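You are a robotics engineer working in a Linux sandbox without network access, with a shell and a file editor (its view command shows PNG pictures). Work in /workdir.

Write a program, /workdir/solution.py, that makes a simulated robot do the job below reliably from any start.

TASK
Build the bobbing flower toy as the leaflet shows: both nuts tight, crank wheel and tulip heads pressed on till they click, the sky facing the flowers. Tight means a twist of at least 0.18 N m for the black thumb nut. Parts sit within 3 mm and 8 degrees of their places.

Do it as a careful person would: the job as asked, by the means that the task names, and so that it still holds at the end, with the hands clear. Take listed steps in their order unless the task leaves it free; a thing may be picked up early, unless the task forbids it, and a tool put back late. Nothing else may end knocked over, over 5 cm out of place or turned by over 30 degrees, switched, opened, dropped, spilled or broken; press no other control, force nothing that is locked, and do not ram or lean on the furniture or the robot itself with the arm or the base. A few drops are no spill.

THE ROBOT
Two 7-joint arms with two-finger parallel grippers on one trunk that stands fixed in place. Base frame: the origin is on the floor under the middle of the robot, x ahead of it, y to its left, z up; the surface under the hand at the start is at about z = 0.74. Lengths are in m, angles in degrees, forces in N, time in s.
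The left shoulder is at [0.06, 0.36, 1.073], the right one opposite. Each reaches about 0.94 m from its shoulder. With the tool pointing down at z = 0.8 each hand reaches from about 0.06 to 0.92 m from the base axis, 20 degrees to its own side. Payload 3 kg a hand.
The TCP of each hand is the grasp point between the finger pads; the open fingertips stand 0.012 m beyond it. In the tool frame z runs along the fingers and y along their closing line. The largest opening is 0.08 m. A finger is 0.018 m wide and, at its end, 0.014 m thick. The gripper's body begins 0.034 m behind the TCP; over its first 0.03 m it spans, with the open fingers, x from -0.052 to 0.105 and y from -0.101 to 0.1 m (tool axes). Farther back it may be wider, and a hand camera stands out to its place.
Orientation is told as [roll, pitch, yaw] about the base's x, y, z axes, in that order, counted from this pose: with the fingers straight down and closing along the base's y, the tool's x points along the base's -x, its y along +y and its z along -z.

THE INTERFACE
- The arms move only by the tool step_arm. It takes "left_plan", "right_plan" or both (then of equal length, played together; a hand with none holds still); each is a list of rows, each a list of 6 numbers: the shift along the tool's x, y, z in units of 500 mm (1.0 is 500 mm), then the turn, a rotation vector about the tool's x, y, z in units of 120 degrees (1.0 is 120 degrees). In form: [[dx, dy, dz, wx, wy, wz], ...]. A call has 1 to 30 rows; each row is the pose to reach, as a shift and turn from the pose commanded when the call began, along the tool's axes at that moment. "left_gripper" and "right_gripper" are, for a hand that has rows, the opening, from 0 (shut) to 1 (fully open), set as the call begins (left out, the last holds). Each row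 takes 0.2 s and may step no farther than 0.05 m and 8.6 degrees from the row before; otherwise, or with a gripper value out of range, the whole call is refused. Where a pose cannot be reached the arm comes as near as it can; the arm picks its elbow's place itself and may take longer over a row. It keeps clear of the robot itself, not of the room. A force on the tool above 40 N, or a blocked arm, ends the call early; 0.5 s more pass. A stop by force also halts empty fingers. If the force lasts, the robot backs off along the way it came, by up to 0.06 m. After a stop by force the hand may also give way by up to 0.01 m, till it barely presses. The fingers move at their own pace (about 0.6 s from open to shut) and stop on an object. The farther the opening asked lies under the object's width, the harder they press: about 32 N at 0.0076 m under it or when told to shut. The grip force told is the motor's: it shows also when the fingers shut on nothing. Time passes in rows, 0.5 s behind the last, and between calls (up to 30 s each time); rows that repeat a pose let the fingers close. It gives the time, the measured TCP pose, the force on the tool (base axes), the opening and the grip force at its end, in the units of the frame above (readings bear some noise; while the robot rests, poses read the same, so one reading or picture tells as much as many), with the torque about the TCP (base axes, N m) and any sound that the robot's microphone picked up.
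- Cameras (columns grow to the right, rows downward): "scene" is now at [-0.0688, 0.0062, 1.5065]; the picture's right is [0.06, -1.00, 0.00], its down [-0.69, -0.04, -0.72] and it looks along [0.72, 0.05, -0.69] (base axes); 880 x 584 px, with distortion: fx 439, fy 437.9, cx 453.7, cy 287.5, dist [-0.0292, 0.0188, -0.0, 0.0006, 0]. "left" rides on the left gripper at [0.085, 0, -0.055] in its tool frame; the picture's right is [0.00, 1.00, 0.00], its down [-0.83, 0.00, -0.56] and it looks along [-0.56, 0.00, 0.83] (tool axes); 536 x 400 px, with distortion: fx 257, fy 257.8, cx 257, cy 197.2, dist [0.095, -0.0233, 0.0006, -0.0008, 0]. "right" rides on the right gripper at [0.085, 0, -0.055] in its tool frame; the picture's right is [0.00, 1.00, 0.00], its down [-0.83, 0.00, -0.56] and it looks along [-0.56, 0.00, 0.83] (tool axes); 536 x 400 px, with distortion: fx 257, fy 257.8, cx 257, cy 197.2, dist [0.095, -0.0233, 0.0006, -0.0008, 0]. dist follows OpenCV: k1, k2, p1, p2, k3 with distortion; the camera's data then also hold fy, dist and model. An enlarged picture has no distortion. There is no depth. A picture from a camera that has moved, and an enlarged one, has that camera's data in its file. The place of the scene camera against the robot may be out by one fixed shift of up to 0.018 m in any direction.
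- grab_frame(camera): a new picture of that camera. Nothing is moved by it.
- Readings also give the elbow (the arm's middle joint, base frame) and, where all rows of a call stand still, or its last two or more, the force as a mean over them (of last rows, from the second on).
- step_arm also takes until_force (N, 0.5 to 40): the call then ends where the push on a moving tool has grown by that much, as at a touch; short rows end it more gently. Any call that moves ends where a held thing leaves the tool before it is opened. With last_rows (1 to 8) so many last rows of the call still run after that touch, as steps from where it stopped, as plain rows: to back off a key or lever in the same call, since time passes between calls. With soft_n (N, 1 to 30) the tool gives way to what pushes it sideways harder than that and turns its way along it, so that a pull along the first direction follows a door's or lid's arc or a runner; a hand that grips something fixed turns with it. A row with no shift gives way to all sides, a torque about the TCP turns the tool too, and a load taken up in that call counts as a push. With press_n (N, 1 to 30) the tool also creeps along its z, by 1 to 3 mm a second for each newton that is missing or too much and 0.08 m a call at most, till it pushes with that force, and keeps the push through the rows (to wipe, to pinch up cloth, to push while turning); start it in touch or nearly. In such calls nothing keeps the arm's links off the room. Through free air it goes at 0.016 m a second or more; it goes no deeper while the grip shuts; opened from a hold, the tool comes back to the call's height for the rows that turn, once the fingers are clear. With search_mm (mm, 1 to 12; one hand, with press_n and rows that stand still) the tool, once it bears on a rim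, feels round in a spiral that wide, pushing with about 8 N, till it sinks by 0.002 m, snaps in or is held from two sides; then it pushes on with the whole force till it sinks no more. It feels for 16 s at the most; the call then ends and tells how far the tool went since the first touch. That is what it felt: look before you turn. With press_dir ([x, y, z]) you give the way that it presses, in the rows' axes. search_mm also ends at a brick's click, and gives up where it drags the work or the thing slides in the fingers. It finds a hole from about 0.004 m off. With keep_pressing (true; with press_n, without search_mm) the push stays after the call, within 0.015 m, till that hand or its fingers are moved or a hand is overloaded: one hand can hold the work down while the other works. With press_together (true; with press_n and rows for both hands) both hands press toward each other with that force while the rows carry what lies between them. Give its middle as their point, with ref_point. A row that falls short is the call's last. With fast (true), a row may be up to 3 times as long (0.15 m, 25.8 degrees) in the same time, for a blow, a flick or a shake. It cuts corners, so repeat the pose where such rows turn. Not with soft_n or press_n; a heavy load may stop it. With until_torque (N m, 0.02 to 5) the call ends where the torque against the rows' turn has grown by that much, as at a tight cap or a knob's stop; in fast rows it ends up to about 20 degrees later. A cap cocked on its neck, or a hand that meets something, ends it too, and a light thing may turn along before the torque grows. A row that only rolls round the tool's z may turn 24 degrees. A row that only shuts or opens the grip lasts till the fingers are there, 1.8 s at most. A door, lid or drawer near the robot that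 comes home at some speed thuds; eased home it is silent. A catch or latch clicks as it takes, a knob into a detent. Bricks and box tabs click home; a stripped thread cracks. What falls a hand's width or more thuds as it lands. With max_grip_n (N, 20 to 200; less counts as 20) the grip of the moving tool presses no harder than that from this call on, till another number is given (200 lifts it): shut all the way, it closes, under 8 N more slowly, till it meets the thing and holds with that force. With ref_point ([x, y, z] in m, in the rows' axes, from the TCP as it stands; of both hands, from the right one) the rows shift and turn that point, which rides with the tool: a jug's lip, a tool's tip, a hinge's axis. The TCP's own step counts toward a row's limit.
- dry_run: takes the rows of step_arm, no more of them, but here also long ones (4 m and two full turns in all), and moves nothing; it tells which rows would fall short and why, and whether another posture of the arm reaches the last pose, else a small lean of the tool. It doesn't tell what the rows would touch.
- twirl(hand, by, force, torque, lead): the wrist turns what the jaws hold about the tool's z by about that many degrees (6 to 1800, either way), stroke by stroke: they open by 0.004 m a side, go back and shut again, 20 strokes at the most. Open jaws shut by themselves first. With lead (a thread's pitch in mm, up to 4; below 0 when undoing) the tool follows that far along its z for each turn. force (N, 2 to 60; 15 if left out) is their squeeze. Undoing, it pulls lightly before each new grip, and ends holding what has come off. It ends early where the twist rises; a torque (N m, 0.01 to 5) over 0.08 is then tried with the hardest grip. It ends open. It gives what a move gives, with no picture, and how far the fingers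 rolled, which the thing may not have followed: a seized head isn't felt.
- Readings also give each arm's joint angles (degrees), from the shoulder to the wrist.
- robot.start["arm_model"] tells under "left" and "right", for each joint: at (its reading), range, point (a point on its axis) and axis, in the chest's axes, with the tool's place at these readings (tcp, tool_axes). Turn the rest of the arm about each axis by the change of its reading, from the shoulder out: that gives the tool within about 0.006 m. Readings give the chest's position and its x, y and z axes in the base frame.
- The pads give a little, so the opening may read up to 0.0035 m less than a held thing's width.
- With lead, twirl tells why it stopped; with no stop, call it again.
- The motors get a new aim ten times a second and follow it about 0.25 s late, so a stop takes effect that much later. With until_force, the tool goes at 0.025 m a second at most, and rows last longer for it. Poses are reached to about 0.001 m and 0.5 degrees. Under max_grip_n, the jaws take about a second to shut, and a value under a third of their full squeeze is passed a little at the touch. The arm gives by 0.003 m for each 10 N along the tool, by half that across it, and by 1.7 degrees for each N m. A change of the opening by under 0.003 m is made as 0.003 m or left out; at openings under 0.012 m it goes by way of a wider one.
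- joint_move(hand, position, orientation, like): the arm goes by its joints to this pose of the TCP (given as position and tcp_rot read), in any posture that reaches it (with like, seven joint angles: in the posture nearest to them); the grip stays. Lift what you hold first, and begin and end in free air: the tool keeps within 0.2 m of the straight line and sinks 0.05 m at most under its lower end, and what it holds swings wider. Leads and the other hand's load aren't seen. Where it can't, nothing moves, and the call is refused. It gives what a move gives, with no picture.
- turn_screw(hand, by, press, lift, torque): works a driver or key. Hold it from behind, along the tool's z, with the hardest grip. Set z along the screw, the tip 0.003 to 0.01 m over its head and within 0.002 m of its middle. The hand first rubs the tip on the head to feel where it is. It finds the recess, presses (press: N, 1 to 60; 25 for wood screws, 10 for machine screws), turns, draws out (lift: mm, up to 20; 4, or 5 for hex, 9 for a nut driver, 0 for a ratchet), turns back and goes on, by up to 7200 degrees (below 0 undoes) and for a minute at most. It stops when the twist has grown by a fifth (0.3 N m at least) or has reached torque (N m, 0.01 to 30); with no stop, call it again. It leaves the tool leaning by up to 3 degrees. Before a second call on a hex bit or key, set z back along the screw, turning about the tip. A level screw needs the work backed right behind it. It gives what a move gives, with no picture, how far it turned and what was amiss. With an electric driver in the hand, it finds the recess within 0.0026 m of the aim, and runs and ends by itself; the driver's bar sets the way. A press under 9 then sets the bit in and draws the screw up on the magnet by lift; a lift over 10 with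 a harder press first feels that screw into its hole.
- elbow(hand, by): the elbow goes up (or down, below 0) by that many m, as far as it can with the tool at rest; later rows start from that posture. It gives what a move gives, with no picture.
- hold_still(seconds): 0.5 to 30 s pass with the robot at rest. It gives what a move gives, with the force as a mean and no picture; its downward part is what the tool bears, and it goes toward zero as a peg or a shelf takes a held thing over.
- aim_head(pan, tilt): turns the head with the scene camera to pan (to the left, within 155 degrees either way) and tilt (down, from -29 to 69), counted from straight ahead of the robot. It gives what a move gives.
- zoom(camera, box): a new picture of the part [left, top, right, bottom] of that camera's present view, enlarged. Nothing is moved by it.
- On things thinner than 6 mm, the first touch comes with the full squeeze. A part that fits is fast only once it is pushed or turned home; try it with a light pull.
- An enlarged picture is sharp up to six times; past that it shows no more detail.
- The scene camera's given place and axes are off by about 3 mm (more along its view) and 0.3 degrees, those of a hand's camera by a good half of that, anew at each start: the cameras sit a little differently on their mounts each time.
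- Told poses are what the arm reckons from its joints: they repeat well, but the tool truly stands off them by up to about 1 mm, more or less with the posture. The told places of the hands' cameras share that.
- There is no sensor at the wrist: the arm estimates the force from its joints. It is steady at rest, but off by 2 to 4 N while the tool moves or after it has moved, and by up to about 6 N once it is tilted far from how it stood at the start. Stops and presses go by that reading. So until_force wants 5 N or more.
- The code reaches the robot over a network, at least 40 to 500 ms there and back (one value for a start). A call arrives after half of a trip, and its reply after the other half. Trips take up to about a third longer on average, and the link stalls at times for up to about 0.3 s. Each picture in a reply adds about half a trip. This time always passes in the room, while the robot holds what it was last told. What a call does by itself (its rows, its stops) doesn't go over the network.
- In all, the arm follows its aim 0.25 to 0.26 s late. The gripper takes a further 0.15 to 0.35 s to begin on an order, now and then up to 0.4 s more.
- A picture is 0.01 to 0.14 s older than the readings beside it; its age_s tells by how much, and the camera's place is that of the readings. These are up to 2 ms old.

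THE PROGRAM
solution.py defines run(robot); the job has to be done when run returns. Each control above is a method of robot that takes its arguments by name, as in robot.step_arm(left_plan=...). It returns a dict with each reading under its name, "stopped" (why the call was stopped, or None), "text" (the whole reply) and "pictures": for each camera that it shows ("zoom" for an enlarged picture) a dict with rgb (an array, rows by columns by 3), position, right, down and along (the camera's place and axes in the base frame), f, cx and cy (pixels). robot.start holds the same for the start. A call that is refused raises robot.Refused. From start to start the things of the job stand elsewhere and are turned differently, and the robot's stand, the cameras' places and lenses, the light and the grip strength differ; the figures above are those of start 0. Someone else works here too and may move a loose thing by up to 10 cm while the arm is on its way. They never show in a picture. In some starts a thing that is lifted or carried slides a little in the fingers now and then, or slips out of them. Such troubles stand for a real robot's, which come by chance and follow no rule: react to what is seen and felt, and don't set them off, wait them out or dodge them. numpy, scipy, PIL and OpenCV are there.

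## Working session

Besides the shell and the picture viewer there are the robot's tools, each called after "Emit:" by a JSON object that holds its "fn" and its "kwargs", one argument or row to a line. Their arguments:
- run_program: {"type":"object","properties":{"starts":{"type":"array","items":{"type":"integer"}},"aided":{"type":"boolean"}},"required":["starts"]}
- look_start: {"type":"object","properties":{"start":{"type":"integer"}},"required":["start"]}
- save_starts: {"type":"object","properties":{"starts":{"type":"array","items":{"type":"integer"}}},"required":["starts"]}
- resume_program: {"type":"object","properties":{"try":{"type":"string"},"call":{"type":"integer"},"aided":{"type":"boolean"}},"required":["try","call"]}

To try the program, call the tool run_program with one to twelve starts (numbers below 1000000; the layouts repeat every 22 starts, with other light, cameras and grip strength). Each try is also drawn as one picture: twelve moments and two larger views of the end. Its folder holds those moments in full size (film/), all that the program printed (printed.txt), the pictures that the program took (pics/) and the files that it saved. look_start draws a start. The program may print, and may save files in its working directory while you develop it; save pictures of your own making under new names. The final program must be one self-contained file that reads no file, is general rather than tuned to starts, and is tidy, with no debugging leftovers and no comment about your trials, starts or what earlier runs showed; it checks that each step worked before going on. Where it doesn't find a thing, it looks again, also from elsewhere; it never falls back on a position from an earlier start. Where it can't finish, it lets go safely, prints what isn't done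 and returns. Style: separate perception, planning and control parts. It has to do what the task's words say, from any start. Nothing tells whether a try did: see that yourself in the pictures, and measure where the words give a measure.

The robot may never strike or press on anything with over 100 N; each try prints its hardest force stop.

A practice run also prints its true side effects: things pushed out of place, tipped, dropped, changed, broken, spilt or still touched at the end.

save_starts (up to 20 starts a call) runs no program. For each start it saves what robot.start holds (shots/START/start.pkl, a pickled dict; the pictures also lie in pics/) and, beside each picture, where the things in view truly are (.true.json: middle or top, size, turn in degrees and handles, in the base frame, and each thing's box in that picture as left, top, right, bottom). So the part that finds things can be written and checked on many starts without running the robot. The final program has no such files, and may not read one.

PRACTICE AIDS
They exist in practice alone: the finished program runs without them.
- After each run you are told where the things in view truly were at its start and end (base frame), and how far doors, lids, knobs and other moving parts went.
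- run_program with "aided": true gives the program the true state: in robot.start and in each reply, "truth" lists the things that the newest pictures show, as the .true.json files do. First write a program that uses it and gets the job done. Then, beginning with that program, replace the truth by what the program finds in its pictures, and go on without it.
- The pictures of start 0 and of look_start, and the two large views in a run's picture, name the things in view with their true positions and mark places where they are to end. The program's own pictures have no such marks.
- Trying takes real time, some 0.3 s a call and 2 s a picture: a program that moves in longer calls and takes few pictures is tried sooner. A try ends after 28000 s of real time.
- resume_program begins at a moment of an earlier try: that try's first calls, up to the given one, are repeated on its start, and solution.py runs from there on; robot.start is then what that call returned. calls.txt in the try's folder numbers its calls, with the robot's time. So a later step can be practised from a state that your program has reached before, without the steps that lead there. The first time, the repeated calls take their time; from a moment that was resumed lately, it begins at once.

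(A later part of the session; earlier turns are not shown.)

```bash
cd /workdir && cat src/00*.py src/10*.py src/20*.py src/25*.py
```

```text
"""Builds the bobbing flower toy as its leaflet shows.

The file has six parts: geometry, the shapes of the things, perception, planning, control and the job.
Poses are 4 x 4 matrices in the robot's base frame, in metres; shapes are written in millimetres.
"""
import copy
import itertools

import cv2
import numpy as np
from scipy.spatial import cKDTree
from scipy.spatial.transform import Rotation

# ======================================================================================================
# Geometry
# ======================================================================================================

MM = 0.001
X, Y, Z = np.eye(3)
TABLE = 0.74


def unit(v):
    v = np.asarray(v, float)
    return v / np.maximum(np.linalg.norm(v, axis=-1, keepdims=True), 1e-12)


def norm(v):
    return float(np.linalg.norm(v))


def wrap(angle):
    return (angle + 180.0) % 360.0 - 180.0


def angle_between(a, b):
    return float(np.degrees(np.arccos(np.clip(unit(a) @ unit(b), -1, 1))))


def heading(v):
    return float(np.degrees(np.arctan2(v[1], v[0])))


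def shift(*offset):
    T = np.eye(4)
    T[:3, 3] = np.ravel(offset)
    return T


def turn(axis, degrees):
    """A turn about an axis through the origin."""
    T = np.eye(4)
    T[:3, :3] = cv2.Rodrigues(unit(axis) * np.radians(degrees))[0]
    return T


def turn_about(point, rotation):
    """The same turn, about a point."""
    return shift(point) @ rotation @ shift(-np.asarray(point))


def turn_onto(a, b):
    """The smallest turn that takes the direction a to the direction b."""
    axis = np.cross(a, b)
    if norm(axis) < 1e-9:
        axis = np.cross(a, X if abs(unit(a)[0]) < 0.9 else Y)
    return turn(axis, angle_between(a, b))


def turn_vector(T):
    """The rotation vector of a pose, in degrees."""
    return Rotation.from_matrix(T[:3, :3]).as_rotvec(degrees=True)


def twist(six):
    """The pose for a shift and a rotation vector in radians."""
    return shift(six[:3]) @ turn(six[3:], np.degrees(norm(six[3:])))


def inverse(T):
    out = np.eye(4)
    out[:3, :3] = T[:3, :3].T
    out[:3, 3] = -T[:3, :3].T @ T[:3, 3]
    return out


def between(a, b, share):
    """The pose that lies at that share of the way from a to b."""
    change = inverse(a) @ b
    return a @ twist(share * np.append(at(change), np.radians(turn_vector(change))))


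def apply(T, points):
    return np.asarray(points, float) @ T[:3, :3].T + T[:3, 3]


def at(T):
    return T[:3, 3].copy()


def at_mm(x, y, z):
    return shift(x * MM, y * MM, z * MM)


def grid(*axes):
    return np.array(list(itertools.product(*axes)), float)


def steps(low, high, step):
    return np.linspace(low, high, int(round((high - low) / step)) + 1)


# ======================================================================================================
# Shapes
# ======================================================================================================

CLOTH, WOOD, DARK, GREEN, LIME, BLUE, ORANGE, RED, YELLOW, PURPLE, WHITE, AZURE, PLAIN = range(13)


class Loft:
    """A surface spanned by rings of equally many points (mm), with one paint for each band between two rings."""

    def __init__(self, rings, paints, place=None, inlay=False):
        rings = np.asarray(rings, float) * MM
        if place is not None:
            rings = apply(place, rings)
        bands, n = len(rings) - 1, rings.shape[1]
        ahead = np.roll(rings, -1, axis=1)
        self.quads = np.stack([rings[:-1], ahead[:-1], ahead[1:], rings[1:]], axis=2).reshape(-1, 4, 3)
        self.paint = np.repeat(np.broadcast_to(paints, bands), n)
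        self.inlay = inlay
        face = np.arange(bands * n).reshape(bands, n)
        rimmed = np.vstack([-np.ones((1, n), int), face, -np.ones((1, n), int)])
        self.edges = np.vstack([np.stack([rings, ahead], axis=2).reshape(-1, 2, 3),
                                np.stack([rings[:-1], rings[1:]], axis=2).reshape(-1, 2, 3)])
        self.sides = np.vstack([np.stack([rimmed[:-1], rimmed[1:]], axis=2).reshape(-1, 2),
                                np.stack([np.roll(face, 1, axis=1), face], axis=2).reshape(-1, 2)])

    def moved(self, T):
        twin = copy.copy(self)
        twin.quads, twin.edges = apply(T, self.quads), apply(T, self.edges)
        return twin


class Shape:
    """Several lofts as one rigid thing: faces and edges to look for, boxes and points to keep clear of."""

    def __init__(self, *lofts):
        self.lofts = lofts
        firsts = np.cumsum([0] + [len(loft.quads) for loft in lofts])
        self.quads = np.vstack([loft.quads for loft in lofts])
        self.paint = np.concatenate([loft.paint for loft in lofts])
        self.inlay = np.concatenate([np.full(len(loft.quads), loft.inlay) for loft in lofts])
        across = np.cross(self.quads[:, 2] - self.quads[:, 0], self.quads[:, 3] - self.quads[:, 1])
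        self.normal, self.areas = unit(across), np.linalg.norm(across, axis=1) / 2
        self.centre = self.quads.mean(axis=1)
        self.edges = np.vstack([loft.edges for loft in lofts])
        self.sides = np.vstack([np.where(loft.sides < 0, -1, loft.sides + first)
                                for loft, first in zip(lofts, firsts)])
        solid = [loft.quads.reshape(-1, 3) for loft in lofts if not loft.inlay]
        self.boxes = np.array([[points.min(axis=0), points.max(axis=0)] for points in solid])
        self.corners = grid(*zip(self.boxes[:, 0].min(axis=0), self.boxes[:, 1].max(axis=0)))
        self.middle = self.corners.mean(axis=0)
        self.radius = norm(self.corners[0] - self.middle)
        self._cloud = None

    @property
    def cloud(self):
        """Points on the surface, about 3 mm apart."""
        if self._cloud is None:
            patches = []
            for a, b, c, d in self.quads[~self.inlay]:
                s = np.linspace(0, 1, 2 + int(max(norm(b - a), norm(c - d)) / 0.003))[:, None, None]
                t = np.linspace(0, 1, 2 + int(max(norm(d - a), norm(c - b)) / 0.003))[None, :, None]
                patches.append(((a + (b - a) * s) * (1 - t) + (d + (c - d) * s) * t).reshape(-1, 3))
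            points = np.vstack(patches)
            outermost_first = points[np.argsort(-np.linalg.norm(points - self.middle, axis=1))]
            kept = np.unique(np.round(outermost_first / 0.003).astype(int), axis=0, return_index=True)[1]
            self._cloud = outermost_first[kept]
        return self._cloud


def joined(placed):
    return Shape(*[loft.moved(T) for shape, T in placed for loft in shape.lofts])


def ring(outline, z):
    outline = np.asarray(outline, float)
    return np.column_stack([outline, np.broadcast_to(z, len(outline))])


def circle(radius, n=24, centre=(0, 0)):
    a = np.arange(n) * 2 * np.pi / n
    radius = np.asarray(radius, float) * 2 / (1 + np.cos(np.pi / n))
    return np.column_stack([radius * np.cos(a), radius * np.sin(a)]) + centre


def rectangle(length, width, centre=(0, 0), rounding=0.0):
    arc = np.radians([0, 30, 60, 90] if rounding else [0])
    points = [(sx * (length / 2 - rounding) + rounding * np.cos(a + k * np.pi / 2),
               sy * (width / 2 - rounding) + rounding * np.sin(a + k * np.pi / 2))
              for k, (sx, sy) in enumerate([(1, 1), (-1, 1), (-1, -1), (1, -1)]) for a in arc]
    return np.array(points) + centre


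def prism(outline, low, high, paints, place=None):
    """A star-shaped, counter-clockwise outline drawn out along z; paints are for bottom, side and top."""
    hub = np.broadcast_to(np.mean(outline, axis=0), np.shape(outline))
    return Loft([ring(hub, low), ring(outline, low), ring(outline, high), ring(hub, high)], paints, place)


def lathe(profile, paints, place=None, n=24):
    """A body of revolution from (radius, z) pairs that run outward along the bottom, up, and back in."""
    return Loft([ring(circle(r, n), z) for r, z in profile], paints, place)


def lobed(profile, paints, lobes):
    """A body of revolution from (radius, depth of its lobes, z) triples."""
    wave = np.cos(np.arange(6 * lobes) * np.pi / 3)
    return Loft([ring(circle(r + depth * wave, len(wave)), z) for r, depth, z in profile], paints)


def inlay(outline, z, paint, place=None):
    """A patch, such as the mouth of a hole, that shows through the face just above it."""
    hub = np.broadcast_to(np.mean(outline, axis=0), np.shape(outline))
    return Loft([ring(outline, z), ring(hub, z)], paint, place, inlay=True)


ALONG_X = turn(Y, 90) @ turn(Z, 90)   # takes an outline's x, y to y, z and draws it out along x
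UPRIGHT = turn(X, 90)                 # takes an outline's x, y to x, z and draws it out along -y
SIDES = (-1, 1)
HALF_TURN = turn(Z, 180)
STUDS, PITCH = ((-92, -20), (92, 20)), 1.0


def base_shape():
    mouths = [rectangle(12.5, 40.8, (115 * side, 0)) for side in SIDES]
    mouths += [rectangle(60.8, 6.7, (30, -50)), rectangle(90.8, 6.7, (0, 52)), circle(4.15, 12, (-85, -48))]
    studs = [lathe([(3, 20), (3, 85), (3, 115.5), (1.8, 117), (0, 117)], [PLAIN, WHITE, WHITE, WHITE],
                   at_mm(*stud, 0), 12) for stud in STUDS]
    return Shape(prism(rectangle(289.6, 131.6, rounding=5), 0, 20, WOOD), *studs,
                 *[inlay(mouth, 19.1, DARK) for mouth in mouths])


def wall_shape():
    prong = np.array([(5.8, 48.6), (27.6, 48.6), (27.6, 85.6), (9.2, 85.6), (5.8, 80)])
    outlines = [rectangle(55.2, 34.2, (0, 31.5)), rectangle(39.2, 14, (0, 7.4)), prong, prong[::-1] * (-1, 1)]
    return Shape(*[prism(outline, -6, 6, [BLUE, WOOD, BLUE], ALONG_X) for outline in outlines])


def camshaft_shape():
    shaft = lathe([(0, -126.5), (4, -126.5), (5, -125.5), (5, 139.5), (4, 140.5), (0, 140.5)], WOOD, ALONG_X, 16)
    collars = [lathe([(0, -2.1), (8.7, -2.1), (8.7, 2.1), (0, 2.1)], WOOD, at_mm(105.6 * side, 0, 0) @ ALONG_X, 16)
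               for side in SIDES]
    cams = [lathe([(0, -8.1), (16.1, -8.1), (16.9, -7.3), (16.9, 7.3), (16.1, 8.1), (0, 8.1)], ORANGE,
                  turn(X, -120 * k) @ at_mm(52 * k, 0, 5) @ ALONG_X) for k in (-1, 0, 1)]
    return Shape(shaft, *collars, *cams)


def deck_shape():
    bushes = [lathe([(9, 12), (9, 25.3), (8.2, 26.1), (6, 26.1), (4.2, 24.3), (4.2, 12), (0, 12)],
                    [WOOD] * 4 + [DARK] * 2, at_mm(52 * k, 0, 0), 20) for k in (-1, 0, 1)]
    holes = [inlay(circle(3.3, 12, stud), 12, DARK) for stud in STUDS]
    return Shape(prism(rectangle(255.6, 55.7, rounding=4.7), 0, 12, [WOOD, WOOD, GREEN]), *bushes, *holes)


def nut_shape():
    return Shape(lobed([(3.3, 0, 0), (4.9, 0, 0), (11.5, 0.7, 0), (13.1, 0.7, 1.5), (13.1, 0.7, 14.5), (11.5, 0.7, 16),
                        (4.9, 0, 16), (3.3, 0, 16), (3.3, 0, 0)], [WOOD] + [DARK] * 5 + [WOOD, PLAIN], 8))


def crank_shape():
    corners = np.radians(22.5 + 45 * np.arange(8))
    return Shape(prism(26.05 * np.column_stack([np.cos(corners), np.sin(corners)]), 0, 17.5, RED, ALONG_X),
                 lathe([(5.8, 17.5), (5.8, 38), (4.6, 39.2), (0, 39.2)], WOOD, at_mm(0, 0, 14.3) @ ALONG_X, 16))


def stem_shape(length):
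    return Shape(lathe([(0, 0), (2.9, 0), (3.85, 1), (3.85, length - 0.7), (2.9, length + 0.3), (0, length + 0.3)],
                       GREEN, n=16),
                 lathe([(0, -3), (7.25, -3), (7.25, 0), (0, 0)], GREEN, at_mm(0, 0, length - 44), 16))


def leaf_shape():
    edge = [(7, 5.6), (11, 6.9), (15, 7), (19, 5.6), (22, 3.3)]
    blade = [(x, -y) for x, y in edge] + [(24.2, 0)] + edge[::-1]
    hub = lathe([(4.3, 0), (8.9, 0), (8.9, 14.3), (8.2, 15), (4.3, 15), (4.3, 0)], [LIME] * 4 + [PLAIN])
    return Shape(hub, prism(blade, 0, 3.5, LIME), prism(blade, 0, 3.5, LIME, HALF_TURN))


def tulip_shape(paint):
    return Shape(lobed([(0, 0, 0), (9.5, 0, 0), (15.6, 0.1, 6), (17.1, 0.2, 12), (16.8, 0.4, 22), (14.1, 1.5, 30),
                        (11.9, 1.5, 30), (9, 0, 18), (0, 0, 18)], [paint] * 6 + [PLAIN] * 2, 5))


def toadstool_shape():
    return Shape(lathe([(0, 0), (3, 0), (4, 1), (4, 14), (7.05, 14), (7.05, 31), (0, 31)], WHITE, n=16),
                 lathe([(0, 31), (15.6, 31), (17, 33.5), (16, 39), (12.7, 43), (9.8, 46), (4, 47.6), (0, 48)], RED))


def fence_shape():
    picket = np.array([(-6, 20), (6, 20), (6, 44.5), (0, 52.5), (-6, 44.5)])
    outlines = [rectangle(132, 14.2, (0, 21.1)), rectangle(60, 14, (0, 7))] + [picket + (20 * k, 0) for k in range(-3, 4)]
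    return Shape(*[prism(outline, -3, 3, WHITE, UPRIGHT) for outline in outlines])


def sky_shape():
    a = np.linspace(1.08, -1.08, 15)
    arch = np.vstack([[(-94.7, 90), (94.7, 90)], np.column_stack([107.4 * np.sin(a), 98.2 + 107.7 * np.cos(a)])])
    panels = [(arch, AZURE), (rectangle(189.4, 30, (0, 75)), PLAIN), (rectangle(189.4, 46, (0, 37)), LIME),
              (rectangle(90, 14, (0, 7)), LIME)]
    return Shape(*[prism(outline, -3, 3, [WOOD, WOOD, paint], UPRIGHT) for outline, paint in panels],
                 inlay(circle(21.1, 24, (43.7, 155)), 3, YELLOW, UPRIGHT))


def block_shape(length, width, height, centre=(0, 0)):
    return Shape(prism(rectangle(length, width, centre, 4), 0, height, WOOD))


def cradle_shape():
    posts = [prism(rectangle(10, 14, (82 * u, 13 * v)), 0, 41, WOOD) for u in SIDES for v in SIDES]
    return Shape(prism(rectangle(188.5, 43, rounding=3), 0, 9, WOOD), *posts)


def leaflet_shape():
    return Shape(*[prism(rectangle(420, high - low, (0, (high + low) / 2)), -1, 1, paint, turn(X, -30) @ UPRIGHT)
                   for low, high, paint in ((0, 100, WHITE), (100, 297, PLAIN))])


def finger_shape():
    """One finger as its own camera sees it, with its pad's face at y = 0."""
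    def block(upper, lower, paint):
        rings = [ring([(x - 0.45, near), (x - 0.45, far), (-x - 0.45, far), (-x - 0.45, near)], z)
                 for z, near, far, x in (upper, lower)]
        return Loft([rings[0] * 0 + rings[0].mean(axis=0), *rings, rings[1] * 0 + rings[1].mean(axis=0)], paint)

    return Shape(block((-5.25, -0.3, 3, 9.15), (9.6, -0.3, 3, 9), PLAIN),
                 block((-5.25, 3, 9.43, 9.15), (9.6, 3, 9.45, 9), DARK),
                 block((-5.25, 9.43, 14.44, 9.15), (9.6, 9.45, 14.3, 9), WHITE),
                 block((-26, 16, 26, 10.5), (-5.25, 8.4, 15.4, 9.45), PLAIN))


# The hand behind its fingers, as boxes in the tool frame: x from, to, y from, to, z from, to.
HAND_BOXES = MM * np.array([(-20, 20, -101, 101, -64, -34), (-24, 24, -104, 104, -112, -64),
                            (-53, -20, -17, 17, -82, -44), (74, 109, -13, 13, -84, -49), (24, 80, -7, 7, -100, -70),
                            (-46, 46, -46, 46, -250, -108), (0, 75, -92, 92, -152, -113)]
                           ).reshape(-1, 3, 2).transpose(0, 2, 1)
FINGER_BOXES = MM * np.array([(-9, 9, 0, 14.5, -5, 12), (-9.5, 9.5, 8, 19, -12, -5), (-10, 10, 10, 23, -18, -12),
                              (-10.5, 10.5, 10, 26.5, -30, -18), (-10.5, 10.5, 0, 26.5, -34, -30)]
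                             ).reshape(-1, 3, 2).transpose(0, 2, 1)
FINGER = finger_shape()
LIMB = Shape(lathe([(0, -70), (50, -55), (72, -10), (72, 370), (55, 425), (0, 445)], PLAIN, n=8))
HAND = Shape(*[prism(rectangle(*(high - low)[:2], (high + low)[:2] / 2), low[2], high[2], PLAIN)
               for low, high in HAND_BOXES / MM])


class Kind:
    """A sort of part.

    rests:  the ways it can lie on a table, each with the turn (degrees) after which it looks the same again.
            It may be put down in the first few of them, which steady counts.
    twins:  the motions that bring it onto itself.
    holds:  where two fingers can take it, twins aside: (point in mm, closing line, width in mm, cost) and, if
            the fingers can come from one side only, the way they point."""

    def __init__(self, name, shape, rests, twins=(np.eye(4),), holds=(), steady=1):
        self.name, self.shape, self.twins, self.holds, self.steady = name, shape, np.array(twins), holds, steady
        self.rests = [(self.on_table(T), period) for T, period in rests]
        self.is_round = len(twins) >= 24

    def on_table(self, T):
        points, middle = apply(T, self.shape.quads.reshape(-1, 3)), apply(T, self.shape.middle)
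        return shift(-middle[0], -middle[1], TABLE - points[:, 2].min()) @ T

    def like(self, pose, other):
        """The twin of a pose that comes nearest to another pose."""
        twin = max(pose @ self.twins, key=lambda T: np.trace(T[:3, :3].T @ other[:3, :3]))
        return twin @ turn(Z, heading(twin[:3, :3].T @ other[:3, 0]) * self.is_round)


def spins(axis, step):
    return [turn(axis, angle) for angle in range(0, 360, step)]


def axial_holds(width, costs, lines=(Y,)):
    """Holds across a thing's z axis, from the cost of each height."""
    return [((0, 0, z), line, width, cost) for z, cost in costs.items() for line in lines]


def picket_hold(end, slant, lean):
    """A hold across the corners of an end picket: one fingertip reaches into the gap beside it, as far as it goes."""
    (sin, cos), (flat, steep) = ((np.sin(a), np.cos(a)) for a in np.radians([slant, lean]))
    ahead, overlap = np.array([-end * sin, cos, 0]), 8 * sin - 0.6
    corner = (60 * end, 0, 43.5 - overlap * steep / flat) + ahead * (6 * sin - 3 * cos + overlap)
    way = ahead * flat - Z * steep
    return (corner - 12 * way - 9 * (ahead * steep + Z * flat), np.array([cos, end * sin, 0]), 12 * cos + 6 * sin,
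            (60 - lean) / 15 + (33 - slant) / 6, way)


def stem_kind(name, length):
    return Kind(name, stem_shape(length), [(turn(Y, 90 + 190 / (length - 45)), 360), (turn(Y, 85.7), 360)], spins(Z, 15),
                axial_holds(7.7, {length - 10: 0.5, length - 18: 0.1, length - 27: 0}))


def tulip_kind(name, paint):
    return Kind(name, tulip_shape(paint), [(STANDING, 72), (turn(X, 180), 72), (turn(Y, 75), 360), (turn(Y, 105), 360)],
                spins(Z, 15), axial_holds(34, {15: 0, 18: 0.3}))


STANDING = np.eye(4)
BASE = Kind("base", base_shape(), [(STANDING, 360)])
LEAFLET = Kind("leaflet", leaflet_shape(), [(STANDING, 360)])
WALL = Kind("wall", wall_shape(), [(STANDING, 180), (turn(Y, 90), 360), (turn(X, 90), 360)], spins(Z, 180),
            axial_holds(55.2, {58: 0, 66: 0.2, 74: 0.6, 40: 0.5})
            + [((0, 18, z), X, 12, cost) for z, cost in ((60, 0.5), (68, 0.7), (75, 1))])
CAMSHAFT = Kind("camshaft", camshaft_shape(), [(turn(X, angle), 360) for angle in range(0, 360, 60)],
                holds=[((x, 0, 0), T[:3, 1], 10, 0) for x in (-26, 26) for T in spins(X, 15)[:12]])
DECK = Kind("deck", deck_shape(), [(STANDING, 180), (turn(X, 90), 360)], spins(Z, 180),
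            [((x, 0, z), Y, 55.7, x / 40 + z / 10 - 1) for x in (0, 20) for z in (10, 12, 14, 16, 17.5)])
NUT = Kind("nut", nut_shape(), [(STANDING, 45), (turn(X, 90) @ turn(Z, 22.5), 180)],
           [T @ flip for T in spins(Z, 15) for flip in (STANDING, turn_about((0, 0, 8 * MM), turn(X, 180)))],
           axial_holds(26.5, {8: 0, 12: 0, 16: 0.1}))
CRANK = Kind("crank wheel", crank_shape(),
             [(turn(X, angle), 360) for angle in (0, 90, 180, 270)] + [(turn(Y, -90), 360), (turn(Y, 60), 360)],
             holds=[(apply(T, (x, 0, z)), T[:3, 1], 48, abs(z) / 10 + abs(x - 9) / 10)
                    for T in spins(X, 45)[:4] for x in (9, 13.5) for z in (-4, 0, 4)], steady=5)
LEAF = Kind("leaf pair", leaf_shape(), [(STANDING, 180), (turn(X, 180), 180), (turn(X, 90), 360)], spins(Z, 180),
            axial_holds(17.8, {8: 0, 14: 0.1}) + axial_holds(17.8, {17.5: 0.6}, [T[:3, 1] for T in spins(Z, 15)[:12]]))
TOADSTOOL = Kind("toadstool", toadstool_shape(), [(turn(Y, 69), 360), (turn(Y, 150), 360), (STANDING, 1)], spins(Z, 15),
                 axial_holds(34, {34: 0}))
FENCE = Kind("fence", fence_shape(), [(turn(X, 90), 360), (STANDING, 180)], spins(Z, 180),
             [picket_hold(end, slant, lean) for end in SIDES for slant in (27, 33) for lean in (60, 52, 45)], steady=0)
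SKY = Kind("sky", sky_shape(), [(turn(X, 90), 360), (turn(X, -90), 360)],
           holds=[((side * x, 0, z), Y, 6, 0) for side in SIDES
                  for x, z in ((84, 60), (84, 90), (84, 120), (83, 145), (68, 166), (48, 182), (25, 192))], steady=0)
STEM_LENGTHS = (122, 146, 100)
STEMS = [stem_kind(f"{name} stem", length) for name, length in zip(("medium", "long", "short"), STEM_LENGTHS)]
TULIPS = [tulip_kind("red tulip", RED), tulip_kind("yellow tulip", YELLOW), tulip_kind("purple tulip", PURPLE)]

# The holders that the kit comes in, and what stands where in them.
RACKS = [
    (Kind("cradle", cradle_shape(), [(STANDING, 360)]), [(CAMSHAFT, at_mm(0, 0, 32.8))]),
    (Kind("wall rack", block_shape(170, 76, 22), [(STANDING, 360)]),
     [(WALL, at_mm(-59, 0, 8)), (WALL, at_mm(-1, 0, 8)), (CRANK, at_mm(43.3, 0, 32))]),
    (Kind("sky rack", block_shape(200, 99.5, 22), [(STANDING, 360)]),
     [(FENCE, at_mm(0, -27.3, 8)), (SKY, at_mm(0, 28, 8) @ turn(X, -3.8))]),
    (Kind("stem rack", block_shape(190, 49.6, 34), [(STANDING, 360)]),
     [(TOADSTOOL, at_mm(-69, 0, 20)), (STEMS[1], at_mm(-23, 0, 8)), (STEMS[2], at_mm(23, 0, 8)),
      (STEMS[0], at_mm(69, 0, 8))]),
]
FENCE_SLOT, SKY_SLOT, SKY_RIGHTED = at_mm(30, -50, 6), at_mm(0, 52, 6), at_mm(0, 28.8, 8) @ turn(X, 2.5)
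LOOSE = [DECK, *TULIPS, NUT, NUT, LEAF, LEAF, LEAF]
MOVING = [CAMSHAFT, CRANK, LEAF, *STEMS, *TULIPS]


class Thing:
    """One thing on the table. It rides on its parent: a rack, the toy, a hand or nothing."""

    def __init__(self, kind, local=None, parent=None):
        self.kind, self.shape, self.local, self.parent = kind, kind.shape, local, parent

    @property
    def root(self):
        return self.parent.root if isinstance(self.parent, Thing) else self

    def rides_on(self, other):
        return self is other or (isinstance(self.parent, Thing) and self.parent.rides_on(other))

    @property
    def known(self):
        return self.root.local is not None

    @property
    def pose(self):
        return self.local if self.parent is None else self.parent.pose @ self.local

    @pose.setter
    def pose(self, T):
        self.local = T if self.parent is None else inverse(self.parent.pose) @ T

    @property
    def middle(self):
        return apply(self.pose, self.shape.middle)

    def attach(self, parent, pose=None):
        pose = self.pose if pose is None else pose
        self.parent = parent
        self.pose = pose

    def forget(self):
        self.parent = self.local = Nonecat: 'src/00*.py': No such file or directory
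```

```bash
cd /workdir && cat src/30*.py src/35*.py
```

```text
# ======================================================================================================
# Perception
# ======================================================================================================

class Palette:
    """Tells for each colour how likely it is to be each of the paints, after balancing on the table's colour."""

    BALANCED_CLOTH = np.array([82.0, 100.0, 116.0])
    # paint: (log red over green, log blue over green, log brightness over the table's), and their spreads
    SAMPLES = [
        (CLOTH, (-0.17, 0.125, -0.2), (0.05, 0.05, 0.55)),
        (WOOD, (0.22, -0.32, -0.35), (0.08, 0.075, 0.42)),
        (DARK, (-0.03, 0.03, -1.15), (0.08, 0.08, 0.36)),
        (DARK, (0.24, -0.33, -1.75), (0.13, 0.15, 0.4)),
        (GREEN, (-0.64, -0.6, -0.6), (0.11, 0.11, 0.45)),
        (LIME, (-0.51, -0.83, -0.45), (0.07, 0.15, 0.45)),
        (LIME, (-0.37, -0.72, -0.35), (0.06, 0.1, 0.45)),
        (BLUE, (-0.36, 0.57, -0.75), (0.2, 0.13, 0.5)),
        (ORANGE, (0.63, -0.89, -0.35), (0.1, 0.24, 0.45)),
        (RED, (0.95, -0.04, -0.6), (0.2, 0.1, 0.55)),
        (YELLOW, (0.13, -1.25, -0.1), (0.07, 0.33, 0.4)),
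        (PURPLE, (0.4, 0.75, -0.5), (0.12, 0.13, 0.45)),
        (WHITE, (-0.01, -0.01, 0.05), (0.055, 0.055, 0.42)),
        (AZURE, (-0.36, 0.22, 0.1), (0.06, 0.05, 0.4)),
    ]

    def __init__(self, samples):
        """The samples are colours from around the table top, which is the commonest tint among them."""
        tints = self.features(samples)[:, :2]
        alike = np.linalg.norm(tints[:, None] - tints[None], axis=2) < 0.05
        cloth = self.cloth = np.median(samples[alike[alike.sum(axis=1).argmax()]], axis=0)
        levels = np.arange(64) * 4 + 1.5
        colours = np.stack(np.meshgrid(levels, levels, levels, indexing="ij"), axis=-1).reshape(-1, 3)
        features = self.features(colours * (self.BALANCED_CLOTH / cloth))
        odds = np.zeros((PLAIN + 1, len(colours)), np.float32)
        for paint, mean, spread in self.SAMPLES:
            far = (((features - mean) / spread) ** 2).sum(axis=1)
            odds[paint] += (1 + far / 10) ** -6.5 / np.prod(spread)
        self.table = odds / (odds.sum(axis=0) + 0.02)

    @staticmethod
    def features(rgb):
        r, g, b = np.log(rgb.T + 6.0)
        return np.column_stack([r - g, b - g, np.log(rgb.mean(axis=1) + 6.0) - np.log(106.0)])

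    def chance(self, paint, rgb):
        level = np.clip(rgb, 0, 255).astype(np.int32) >> 2
        return self.table[paint, (level[..., 0] << 12) + (level[..., 1] << 6) + level[..., 2]]


class Camera:
    """A pinhole camera; its axes are the picture's right, its down and the way it looks."""

    def __init__(self, origin, axes, focal, middle, size):
        self.origin, self.axes, self.focal = np.array(origin, float), np.array(axes, float), float(focal)
        self.middle, self.size = np.array(middle, float), np.array(size)

    def project(self, points):
        local = (points - self.origin) @ self.axes.T
        depth = np.maximum(local[..., 2], 1e-3)
        return local[..., :2] * (self.focal / depth[..., None]) + self.middle, depth

    def shows(self, pixels, margin=3):
        return np.all((pixels > margin) & (pixels < self.size - 1 - margin), axis=-1)

    def rays(self, pixels):
        """Directions through the pixels, scaled to unit depth."""
        flat = (np.asarray(pixels, float) - self.middle) / self.focal
        return flat @ self.axes[:2] + self.axes[2]

    def box_around(self, points):
        """The part of the picture to enlarge so that it shows these points."""
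        pixels = np.clip(self.project(np.asarray(points))[0], 0, self.size)
        low, high = pixels.min(axis=0), pixels.max(axis=0)
        half = self.size / 2 * np.clip(((high - low + 8) / self.size).max(), 1 / 6, 0.99)
        middle = np.clip((low + high) / 2, half, self.size - half)
        return [int(round(edge)) for edge in (*(middle - half), *(middle + half))]


class View(Camera):
    """An enlarged picture, with how far its camera may be off (slack) and the hands as they stood in it."""

    def __init__(self, picture, name, camera, slack, hands, palette):
        self.rgb = cv2.GaussianBlur(np.asarray(picture["rgb"], np.float32), (0, 0), 0.7)
        super().__init__(camera.origin, camera.axes, picture["f"], (picture["cx"], picture["cy"]), self.rgb.shape[1::-1])
        self.name, self.slack, self.hands, self.palette = name, slack, hands, palette
        self._chances = {}

    def colours(self, pixels):
        return cv2.remap(self.rgb, pixels.astype(np.float32), None, cv2.INTER_LINEAR, borderMode=cv2.BORDER_REPLICATE)

    def chances(self, paint):
        if paint not in self._chances:
            self._chances[paint] = self.palette.chance(paint, self.rgb)
        return self._chances[paint]


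def cast(view, placed, pixels):
    """Depth, paint and owner of what each pixel would show of the placed shapes; -1 where it shows none."""
    depth, paint, owner = np.full(len(pixels), np.inf), np.full(len(pixels), -1), np.full(len(pixels), -1)
    rays = view.rays(pixels)
    for index, (shape, T) in enumerate(placed):
        eye, local = apply(inverse(T), view.origin), rays @ T[:3, :3]
        toward = shape.middle - eye
        along = unit(local) @ toward
        near = np.flatnonzero((toward @ toward - along ** 2 < shape.radius ** 2) & (along > -shape.radius))
        faces = np.flatnonzero(((shape.centre - eye) * shape.normal).sum(axis=1) < -1e-9)
        if not len(near) or not len(faces):
            continue
        spokes = shape.quads[faces] - eye
        planes = np.cross(spokes, np.roll(spokes, -1, axis=1))
        inside = np.ones((len(near), len(faces)), bool)
        for k in range(4):
            inside &= local[near] @ planes[:, k].T <= 1e-15
        ray, face = np.nonzero(inside)
        ray, face = near[ray], faces[face]
        slope = np.minimum((local[ray] * shape.normal[face]).sum(axis=1), -1e-9)
        far = ((shape.centre[face] - eye) * shape.normal[face]).sum(axis=1) / slope
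        far = far + shape.inlay[face] * 0.0015 / slope
        order = np.argsort(-far)
        order = order[far[order] < depth[ray[order]]]
        depth[ray[order]], paint[ray[order]], owner[ray[order]] = far[order], shape.paint[face[order]], index
    return depth, paint, owner


class Outline:
    """Points on the visible paint borders of a shape, with their normals in the picture pointing away from it."""

    def __init__(self, view, shape, T, others=(), count=160):
        eye = apply(inverse(T), view.origin)
        front = np.append(((shape.centre - eye) * shape.normal).sum(axis=1) < 0, False)[shape.sides]
        paints = np.append(shape.paint, -1)[shape.sides]
        ends, depth = view.project(apply(T, shape.edges))
        border = (front[:, 0] != front[:, 1]) | (front[:, 0] & (paints[:, 0] != paints[:, 1]))
        length = np.linalg.norm(ends[:, 1] - ends[:, 0], axis=1) * (border & (depth.min(axis=1) > 0.01))
        total = np.cumsum(np.minimum(length, 3000))
        marks = np.arange(0.5, total[-1], 2.0)
        edge = np.searchsorted(total, marks)
        part = 1 - (total[edge] - marks) / np.minimum(length[edge], 3000)
        points = shape.edges[edge, 0] + (shape.edges[edge, 1] - shape.edges[edge, 0]) * part[:, None]
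        pixels, depth = view.project(apply(T, points))
        chosen = np.flatnonzero(view.shows(pixels, 5))
        chosen = chosen[::1 + len(chosen) // (2 * count)]
        edge, part, points, pixels, depth = (a[chosen] for a in (edge, part, points, pixels, depth))
        normal = unit(ends[edge, 1] - ends[edge, 0]) @ [[0, 1], [-1, 0]]
        probes = np.vstack([pixels - 0.4 * normal, pixels + 0.4 * normal])
        far, paint, owner = (a.reshape(2, -1) for a in cast(view, [(shape, T), *others], probes))
        inner = np.argmin(np.where(owner == 0, far, np.inf), axis=0)
        each = np.arange(len(edge))
        own, other = paint[inner, each], paint[1 - inner, each]
        good = (owner[inner, each] == 0) & (own != other) & (own != PLAIN) & (far.min(axis=0) > depth - 0.004)
        good &= np.where(owner[1 - inner, each] == 0, other != PLAIN, far[1 - inner, each] > depth - 0.001)
        self.edge, self.part, self.points = edge[good], part[good], points[good]
        self.pixels, self.depth = pixels[good], depth[good]
        self.normal = (normal * (1 - 2 * inner)[:, None])[good]
        self.own, self.other = own[good], np.where(other == PLAIN, -1, other)[good]

    def match(self, view, reach):
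        """How far along its normal each point's border lies in the picture, and how plain the evidence is."""
        if not len(self.points):
            return np.zeros(0), np.zeros(0)
        grain = np.median(self.depth) / view.focal
        stride = max(1.0, 0.0002 / grain)
        deep, span = int(np.clip(0.0013 / grain / stride, 3, 6)), int(np.clip(reach / grain / stride, 2, 60))
        offsets = np.arange(-span, span + 1)
        probes = stride * np.arange(-span - deep, span + deep + 1)
        rgb = view.colours(self.pixels[:, None] + probes[None, :, None] * self.normal[:, None])

        def beside(values, k):
            return values[:, deep + k:deep + k + len(offsets)]

        def fading(paint, way):
            """How much less of a paint lies that way; glossy things show their paint only some way in."""
            chance = view.palette.chance(paint[:, None], rgb)
            far, near, beyond = ((beside(chance, way * k) + beside(chance, way * (k + 1))) / 2 for k in (-deep, -3, 2))
            return np.maximum(near, 0.7 * far) - beyond

        leaving = fading(self.own, 1)
        evidence = np.clip(np.where(self.other[:, None] < 0, leaving, 0.6 * leaving + 0.4 * fading(self.other, -1)), 0, 1)
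        root = np.sqrt(rgb + 4)
        before, here, after = (np.linalg.norm(beside(root, k + 1) - beside(root, k - 1), axis=2) for k in (-1, 0, 1))
        peak = (here >= before) & (here >= after)
        score = peak * evidence * np.sqrt(here) * np.exp(-(offsets / (span + 1.0)) ** 2)
        best = (np.arange(len(score)), score.argmax(axis=1))
        fine = (after[best] - before[best]) / np.maximum(2 * (2 * here[best] - before[best] - after[best]), 1e-6)
        strength = peak[best] * np.clip(evidence[best] * 2, 0, 1) * np.clip(here[best] / 0.4, 0, 1)
        return stride * (offsets[best[1]] + np.clip(fine, -0.5, 0.5)), strength


class Guess:
    """A shape's pose as far as it is known: it may be off by these spreads (mm, degrees) in the given frame."""

    def __init__(self, shape, pose, frame, spread):
        self.shape, self.first, self.frame = shape, pose, frame
        self.spread = np.maximum(spread, 1e-3) * np.array([MM] * 3 + [np.pi / 180] * 3)
        self.change = np.zeros(6)
        self.support, self.points, self.camera_shifts = 0, 0, {}

    @property
    def pose(self):
        return self.frame @ twist(self.change) @ inverse(self.frame) @ self.first


OUTLINE_BIAS = 0.0002   # by about so much an outline as a whole may look wider or narrower than it is


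def fit(guesses, views, others=(), reach=0.004):
    """Moves the guesses till their outlines lie on the borders in the views; each camera may shift by its slack.

    Each guess gets its support, the share of its outline that was found, and the cameras' shifts."""
    cameras = sorted({view.name for view in views})
    slots = {camera: 6 * len(guesses) + 3 * k for k, camera in enumerate(cameras)}
    slack = {view.name: view.slack for view in views}
    spread = np.concatenate([guess.spread for guess in guesses] + [[slack[camera]] * 3 for camera in cameras])
    state = np.concatenate([guess.change for guess in guesses] + [np.zeros(3 * len(cameras))])
    origins = [view.origin for view in views]

    def take(state):
        for k, guess in enumerate(guesses):
            guess.change = state[6 * k:6 * k + 6]
        for view, origin in zip(views, origins):
            view.origin = origin + state[slots[view.name]:][:3]

    def sight(reach):
        found = []
        for (k, guess), view in itertools.product(enumerate(guesses), views):
            rest = [(g.shape, g.pose) for g in guesses if g is not guess] + list(others) + view.hands
            outline = Outline(view, guess.shape, guess.pose, rest)
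            offset, strength = outline.match(view, reach)
            if len(offset):
                found.append((k, view, outline, outline.pixels + offset[:, None] * outline.normal, strength))
        return found

    def misfit(k, view, outline, targets):
        """Distances (m) of the outline's points from their borders, their noise, and their derivatives."""
        guess = guesses[k]
        points = apply(guess.pose, outline.points)
        pixels, depth = view.project(points)
        across = outline.normal @ view.axes[:2]
        across -= np.outer(((pixels - view.middle) * outline.normal).sum(axis=1) / view.focal, view.axes[2])
        levers = points - apply(guess.frame, guess.change[:3])
        rates = np.zeros((len(points), len(state)))
        rates[:, 6 * k:6 * k + 3] = across @ guess.frame[:3, :3]
        rates[:, 6 * k + 3:6 * k + 6] = np.cross(levers, across) @ guess.frame[:3, :3]
        rates[:, slots[view.name]:slots[view.name] + 3] = -across
        errors = ((pixels - targets) * outline.normal).sum(axis=1) * depth / view.focal
        return errors, np.hypot(0.5 * depth / view.focal, 0.00015), rates

    ladder = [reach]
    while ladder[-1] > 0.0012:
        ladder.append(ladder[-1] * 0.6)
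    for rung in [reach] + ladder + [0.0008]:
        found = sight(rung)
        for narrowing in (0.6, 0.35, 0.2, 0.2):
            normal, pull = np.diag(spread ** -2.0), -state / spread ** 2
            for k, view, outline, targets, strength in found:
                errors, noise, rates = misfit(k, view, outline, targets)
                width = np.maximum(rung * narrowing, 1.5 * noise)
                weights = strength / (1 + (errors / width) ** 2) ** 2 / np.maximum(noise, width / 3) ** 2
                weights *= min(1.0, 50 / len(errors))
                common = weights / (weights.sum() + OUTLINE_BIAS ** -2)
                normal += rates.T @ ((rates - common @ rates) * weights[:, None])
                pull -= rates.T @ ((errors - common @ errors) * weights)
            state = state + np.linalg.solve(normal, pull)
            take(state)
    hits, counts = np.zeros(len(guesses)), np.zeros(len(guesses))
    for k, view, outline, targets, strength in found:
        errors, noise, _ = misfit(k, view, outline, targets)
        hits[k] += ((np.abs(errors) < 3 * noise) & (strength > 0.4)).sum()
        counts[k] += len(errors)
    for guess, hit, count in zip(guesses, hits, counts):
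        guess.support, guess.points = hit / max(count, 20), int(count)
        guess.camera_shifts = {camera: state[slot:slot + 3] for camera, slot in slots.items()}
    for view, origin in zip(views, origins):
        view.origin = origin


def scan(view, shape, poses, offsets, blur, known=(), keep=4):
    """The likeliest distinct placements among the poses shifted by the offsets; known things are blanked out."""
    spread = blur * view.focal / np.median(view.project(apply(poses[0], shape.middle) + offsets)[1])
    maps = np.zeros((PLAIN + 1, *view.rgb.shape[:2]), np.float32)
    for paint in np.unique(shape.paint):
        free = np.ones(view.rgb.shape[:2], np.uint8)
        for other, T in known:
            pixels, depth = view.project(apply(T, other.quads[other.paint == paint]))
            for quad in pixels[depth.min(axis=1) > 0.01].round().astype(np.int32):
                cv2.fillConvexPoly(free, quad, 0)
        maps[paint] = cv2.GaussianBlur(view.chances(paint) * cv2.erode(free, None), (0, 0), max(0.5 * spread, 0.6))
    outlines = [(T, Outline(view, shape, T, count=70)) for T in poses]
    outlines = [(T, outline) for T, outline in outlines if len(outline.points) >= 12]
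    if outlines and len(offsets) > 1000:
        chief = np.bincount(np.concatenate([outline.own for _, outline in outlines])).argmax()
        middle = np.vstack([apply(T, outline.points[outline.own == chief]) for T, outline in outlines]).mean(axis=0)
        side = 1 + int(shape.radius / blur * spread)
        pixels = view.project(middle + offsets)[0]
        column, row = np.clip(pixels, 0, view.size - 1).astype(int).T
        presence = cv2.blur(maps[chief], (side, side))[row, column] * view.shows(pixels, -side / 2)
        offsets = offsets[presence >= 0.25 * presence.max()]

    def scores(outline, T, offsets, which):
        pixels = view.project(apply(T, outline.points[which]) + offsets[:, None])[0]
        total = 0
        for side in (1, -1):
            probe = pixels - side * max(spread, 1.5) * outline.normal[which]
            column, row = np.moveaxis(np.clip(probe + 0.5, 0, view.size - 1).astype(int), -1, 0)
            total = total + side * maps[outline.own[which], row, column] * view.shows(pixels)
        return total.mean(axis=1)

    found = []
    for T, outline in outlines:
        rough = scores(outline, T, offsets, slice(None, None, 1 + len(outline.points) // 16))
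        likely = offsets[np.argsort(-rough)[:400]]
        fine = scores(outline, T, likely, slice(None))
        found += [(fine[k], shift(likely[k]) @ T) for k in np.argsort(-fine)[:40]]
    best = []
    for score, T in sorted(found, key=lambda item: -item[0]):
        corners = apply(T, shape.corners)
        if all(np.linalg.norm(corners[:, None] - apply(B, shape.corners), axis=2).min(axis=1).max()
               > max(4 * blur, 0.5 * shape.radius * (shape.radius < 0.04)) for _, B in best):
            best.append((score, T))
            if len(best) == keep:
                break
    return best


class World:
    """Where everything is believed to be."""

    def __init__(self):
        self.base, self.leaflet = Thing(BASE), Thing(LEAFLET)
        self.racks = [Thing(kind) for kind, _ in RACKS]
        racked = [Thing(kind, T, rack) for rack, (_, contents) in zip(self.racks, RACKS) for kind, T in contents]
        self.things = [self.base, self.leaflet, *self.racks, *racked, *[Thing(kind) for kind in LOOSE]]

    def of_kind(self, kind):
        return [thing for thing in self.things if thing.kind is kind]

    def placed(self, without=()):
        return [(thing.shape, thing.pose) for thing in self.things if thing.known and thing not in without]

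    def clouds(self, without=()):
        return [apply(T, shape.cloud) for shape, T in self.placed(without)]

    def group(self, root, without=()):
        """A thing with all that rides on it."""
        return [thing for thing in self.things if thing.rides_on(root) and thing not in without]

    def moving_parts(self):
        return [thing for thing in self.group(self.base) if thing.kind in MOVING]

    def group_shape(self, root, without=()):
        def within(thing):
            return np.eye(4) if thing is root else within(thing.parent) @ thing.local

        group = self.group(root, without)
        return joined([(thing.shape, within(thing)) for thing in group]) if len(group) > 1 else root.shape


# How far a pose may be off, in mm along and degrees about a frame's axes.
FLAT = (10, 10, 0.6, 0.2, 0.2, 10)
FREE = (12, 12, 8, 15, 15, 15)
SEATED = (2, 2, 3, 3, 3, 3)
HELD = (0.8, 0.8, 0.8, 1, 1.5, 1.5)
SLIPPED = (3, 1, 3, 1.5, 6, 1.5)

WORK_AREA = ((0.78, 0.0), (0.28, 0.5))


def trusted(guess):
    return guess is not None and guess.support > 0.5 and guess.points >= 20


def better(guess, other, margin):
    """The other guess if it is borne out better by that margin, or else the first."""
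    return other if trusted(other) and (not trusted(guess) or other.support > guess.support + margin) else guess


def best_fit(guesses, views, known, reach):
    for guess in guesses:
        fit([guess], views, known, reach)
    return max(guesses, key=lambda guess: guess.support, default=None)


def search(shape, rests, views, area, known, spread=FLAT, yaws=None):
    """The best guess of a shape that rests in one of the given ways in an area: (centre, half its extent)."""
    (centre, half), guesses = area, []
    step = float(np.clip(shape.radius / 8, 0.003, 0.005))
    step_turn = float(np.clip(np.degrees(2 * step / shape.radius), 3, 15))
    offsets = grid(steps(-half[0], half[0], step), steps(-half[1], half[1], step), [0])
    poses = [shift(centre[0], centre[1], 0) @ turn(Z, yaw) @ T for T, period in rests
             for yaw in (np.arange(0, period, step_turn) if yaws is None else steps(*yaws, step_turn))]
    for score, T in scan(views[0], shape, poses, offsets, step, known):
        if score > 0.1 and (not guesses or score > 0.7 * guesses[0][0]):
            guess = Guess(shape, T, shift(apply(T, shape.middle)), spread)
            fit([guess], views, known, 1.5 * step)
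            middle = apply(guess.pose, shape.middle)
            if all(other is not shape or norm(apply(B, other.middle) - middle) > 0.012 for other, B in known):
                guesses.append((score, guess))
    return max(guesses, key=lambda found: found[0] + found[1].support, default=(0, None))[1]


def find(world, root, views):
    """Looks all over the work area for a thing that stands by itself; first as a kit is laid out, then anyhow."""
    shape, known = world.group_shape(root, world.moving_parts()), world.placed(world.group(root))
    facing = (-135, -45) if root.shape.radius > 0.09 else None
    guess = search(shape, root.kind.rests[:1], views, WORK_AREA, known, FLAT, facing)
    if not trusted(guess) or guess.support < 0.65:
        guess = better(guess, search(shape, root.kind.rests, views, WORK_AREA, known, FREE if root.kind.holds else FLAT), 0.1)
    if trusted(guess):
        root.pose = guess.pose
    return trusted(guess)


def track(world, root, views, without=(), spread=FLAT, far=0.03):
    """Corrects the pose of a thing that stands by itself from near views; False if it isn't about there."""
    without = [*without, *world.moving_parts()]
    shape, known = world.group_shape(root, without), world.placed(world.group(root, without))
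    frame = shift(apply(root.pose, shape.middle))
    guess = Guess(shape, root.pose, frame, spread)
    fit([guess], views, known, 0.004)
    if not trusted(guess) or guess.support < 0.7:
        span = min(np.degrees(far / shape.radius), 90)
        other = search(shape, [(shift(-frame[0, 3], -frame[1, 3], 0) @ root.pose, 0)], views, (at(frame), (far, far)),
                       known, spread, (-span, span))
        guess = better(guess, other, 0.08)
    if trusted(guess):
        root.pose = guess.pose
    return trusted(guess)


def refit(world, thing, views, spread, frame=None, reach=0.003):
    """A guess of one thing's pose, made from where it is believed to be."""
    guess = Guess(thing.shape, thing.pose, shift(thing.middle) if frame is None else frame, spread)
    fit([guess], views, world.placed([thing]), reach)
    return guess


def track_stem(world, stem, views):
    """Corrects how high a stem stands on its cam and how it leans in its bush."""
    shape, known = world.group_shape(stem), world.placed(world.group(stem))
    bush = stem.parent.pose @ shift(np.round(stem.local[0, 3] / 0.052) * 0.052, 0, 0.105)
    lowest_pose = stem.kind.like(bush @ at_mm(0, 0, -35), stem.pose)
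    guesses = [Guess(shape, shift(0, 0, rise) @ lowest_pose, bush, (1.5, 1.5, 2, 1.5, 1.5, 0)) for rise in (0.003, 0.009)]
    best = best_fit(guesses, views, known, 0.007)
    if trusted(best):
        stem.pose = best.pose
    return trusted(best)


def track_seated(world, thing, poses, views):
    """Finds a thing on the toy, at or near one of these poses."""
    guesses = [Guess(thing.shape, T, shift(apply(T, thing.shape.middle)), SEATED) for T in poses]
    best = best_fit(guesses, views, world.placed(world.group(thing)), 0.004)
    return best.pose if trusted(best) else None


def track_held(world, thing, tool, views):
    """Corrects how a thing lies in the fingers, between which it may have slid or swung, and sets the views by it."""
    guess = refit(world, thing, views, HELD, tool)
    if guess.support < 0.8:
        guess = better(guess, refit(world, thing, views, SLIPPED, tool, 0.005), 0.1)
    if guess.support < 0.65:
        known = world.placed([thing])
        poses = [tool @ turn(Y, angle) @ thing.local for angle in steps(-45, 45, 5)]
        offsets = grid(steps(-0.04, 0.04, 0.002), [0], steps(-0.04, 0.04, 0.002)) @ tool[:3, :3].T
        others = [Guess(thing.shape, T, tool, SLIPPED) for _, T in scan(views[0], thing.shape, poses, offsets, 0.002, known)]
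        guess = better(guess, best_fit(others, views, known, 0.003), 0.15)
    if trusted(guess):
        thing.pose = guess.pose
        for view in views:
            view.origin, view.slack = view.origin + guess.camera_shifts[view.name], min(view.slack, 0.001)
    return trusted(guess)


def mount_error(view, fingers):
    """How far a hand's camera sits from its told place, judged by its own fingers."""
    view.hands, view.slack = [], 0.004
    guesses = [Guess(shape, T, T, np.zeros(6)) for shape, T in fingers]
    fit(guesses, [view], reach=0.006)
    return guesses[0].camera_shifts[view.name] if all(trusted(guess) for guess in guesses) else None
```

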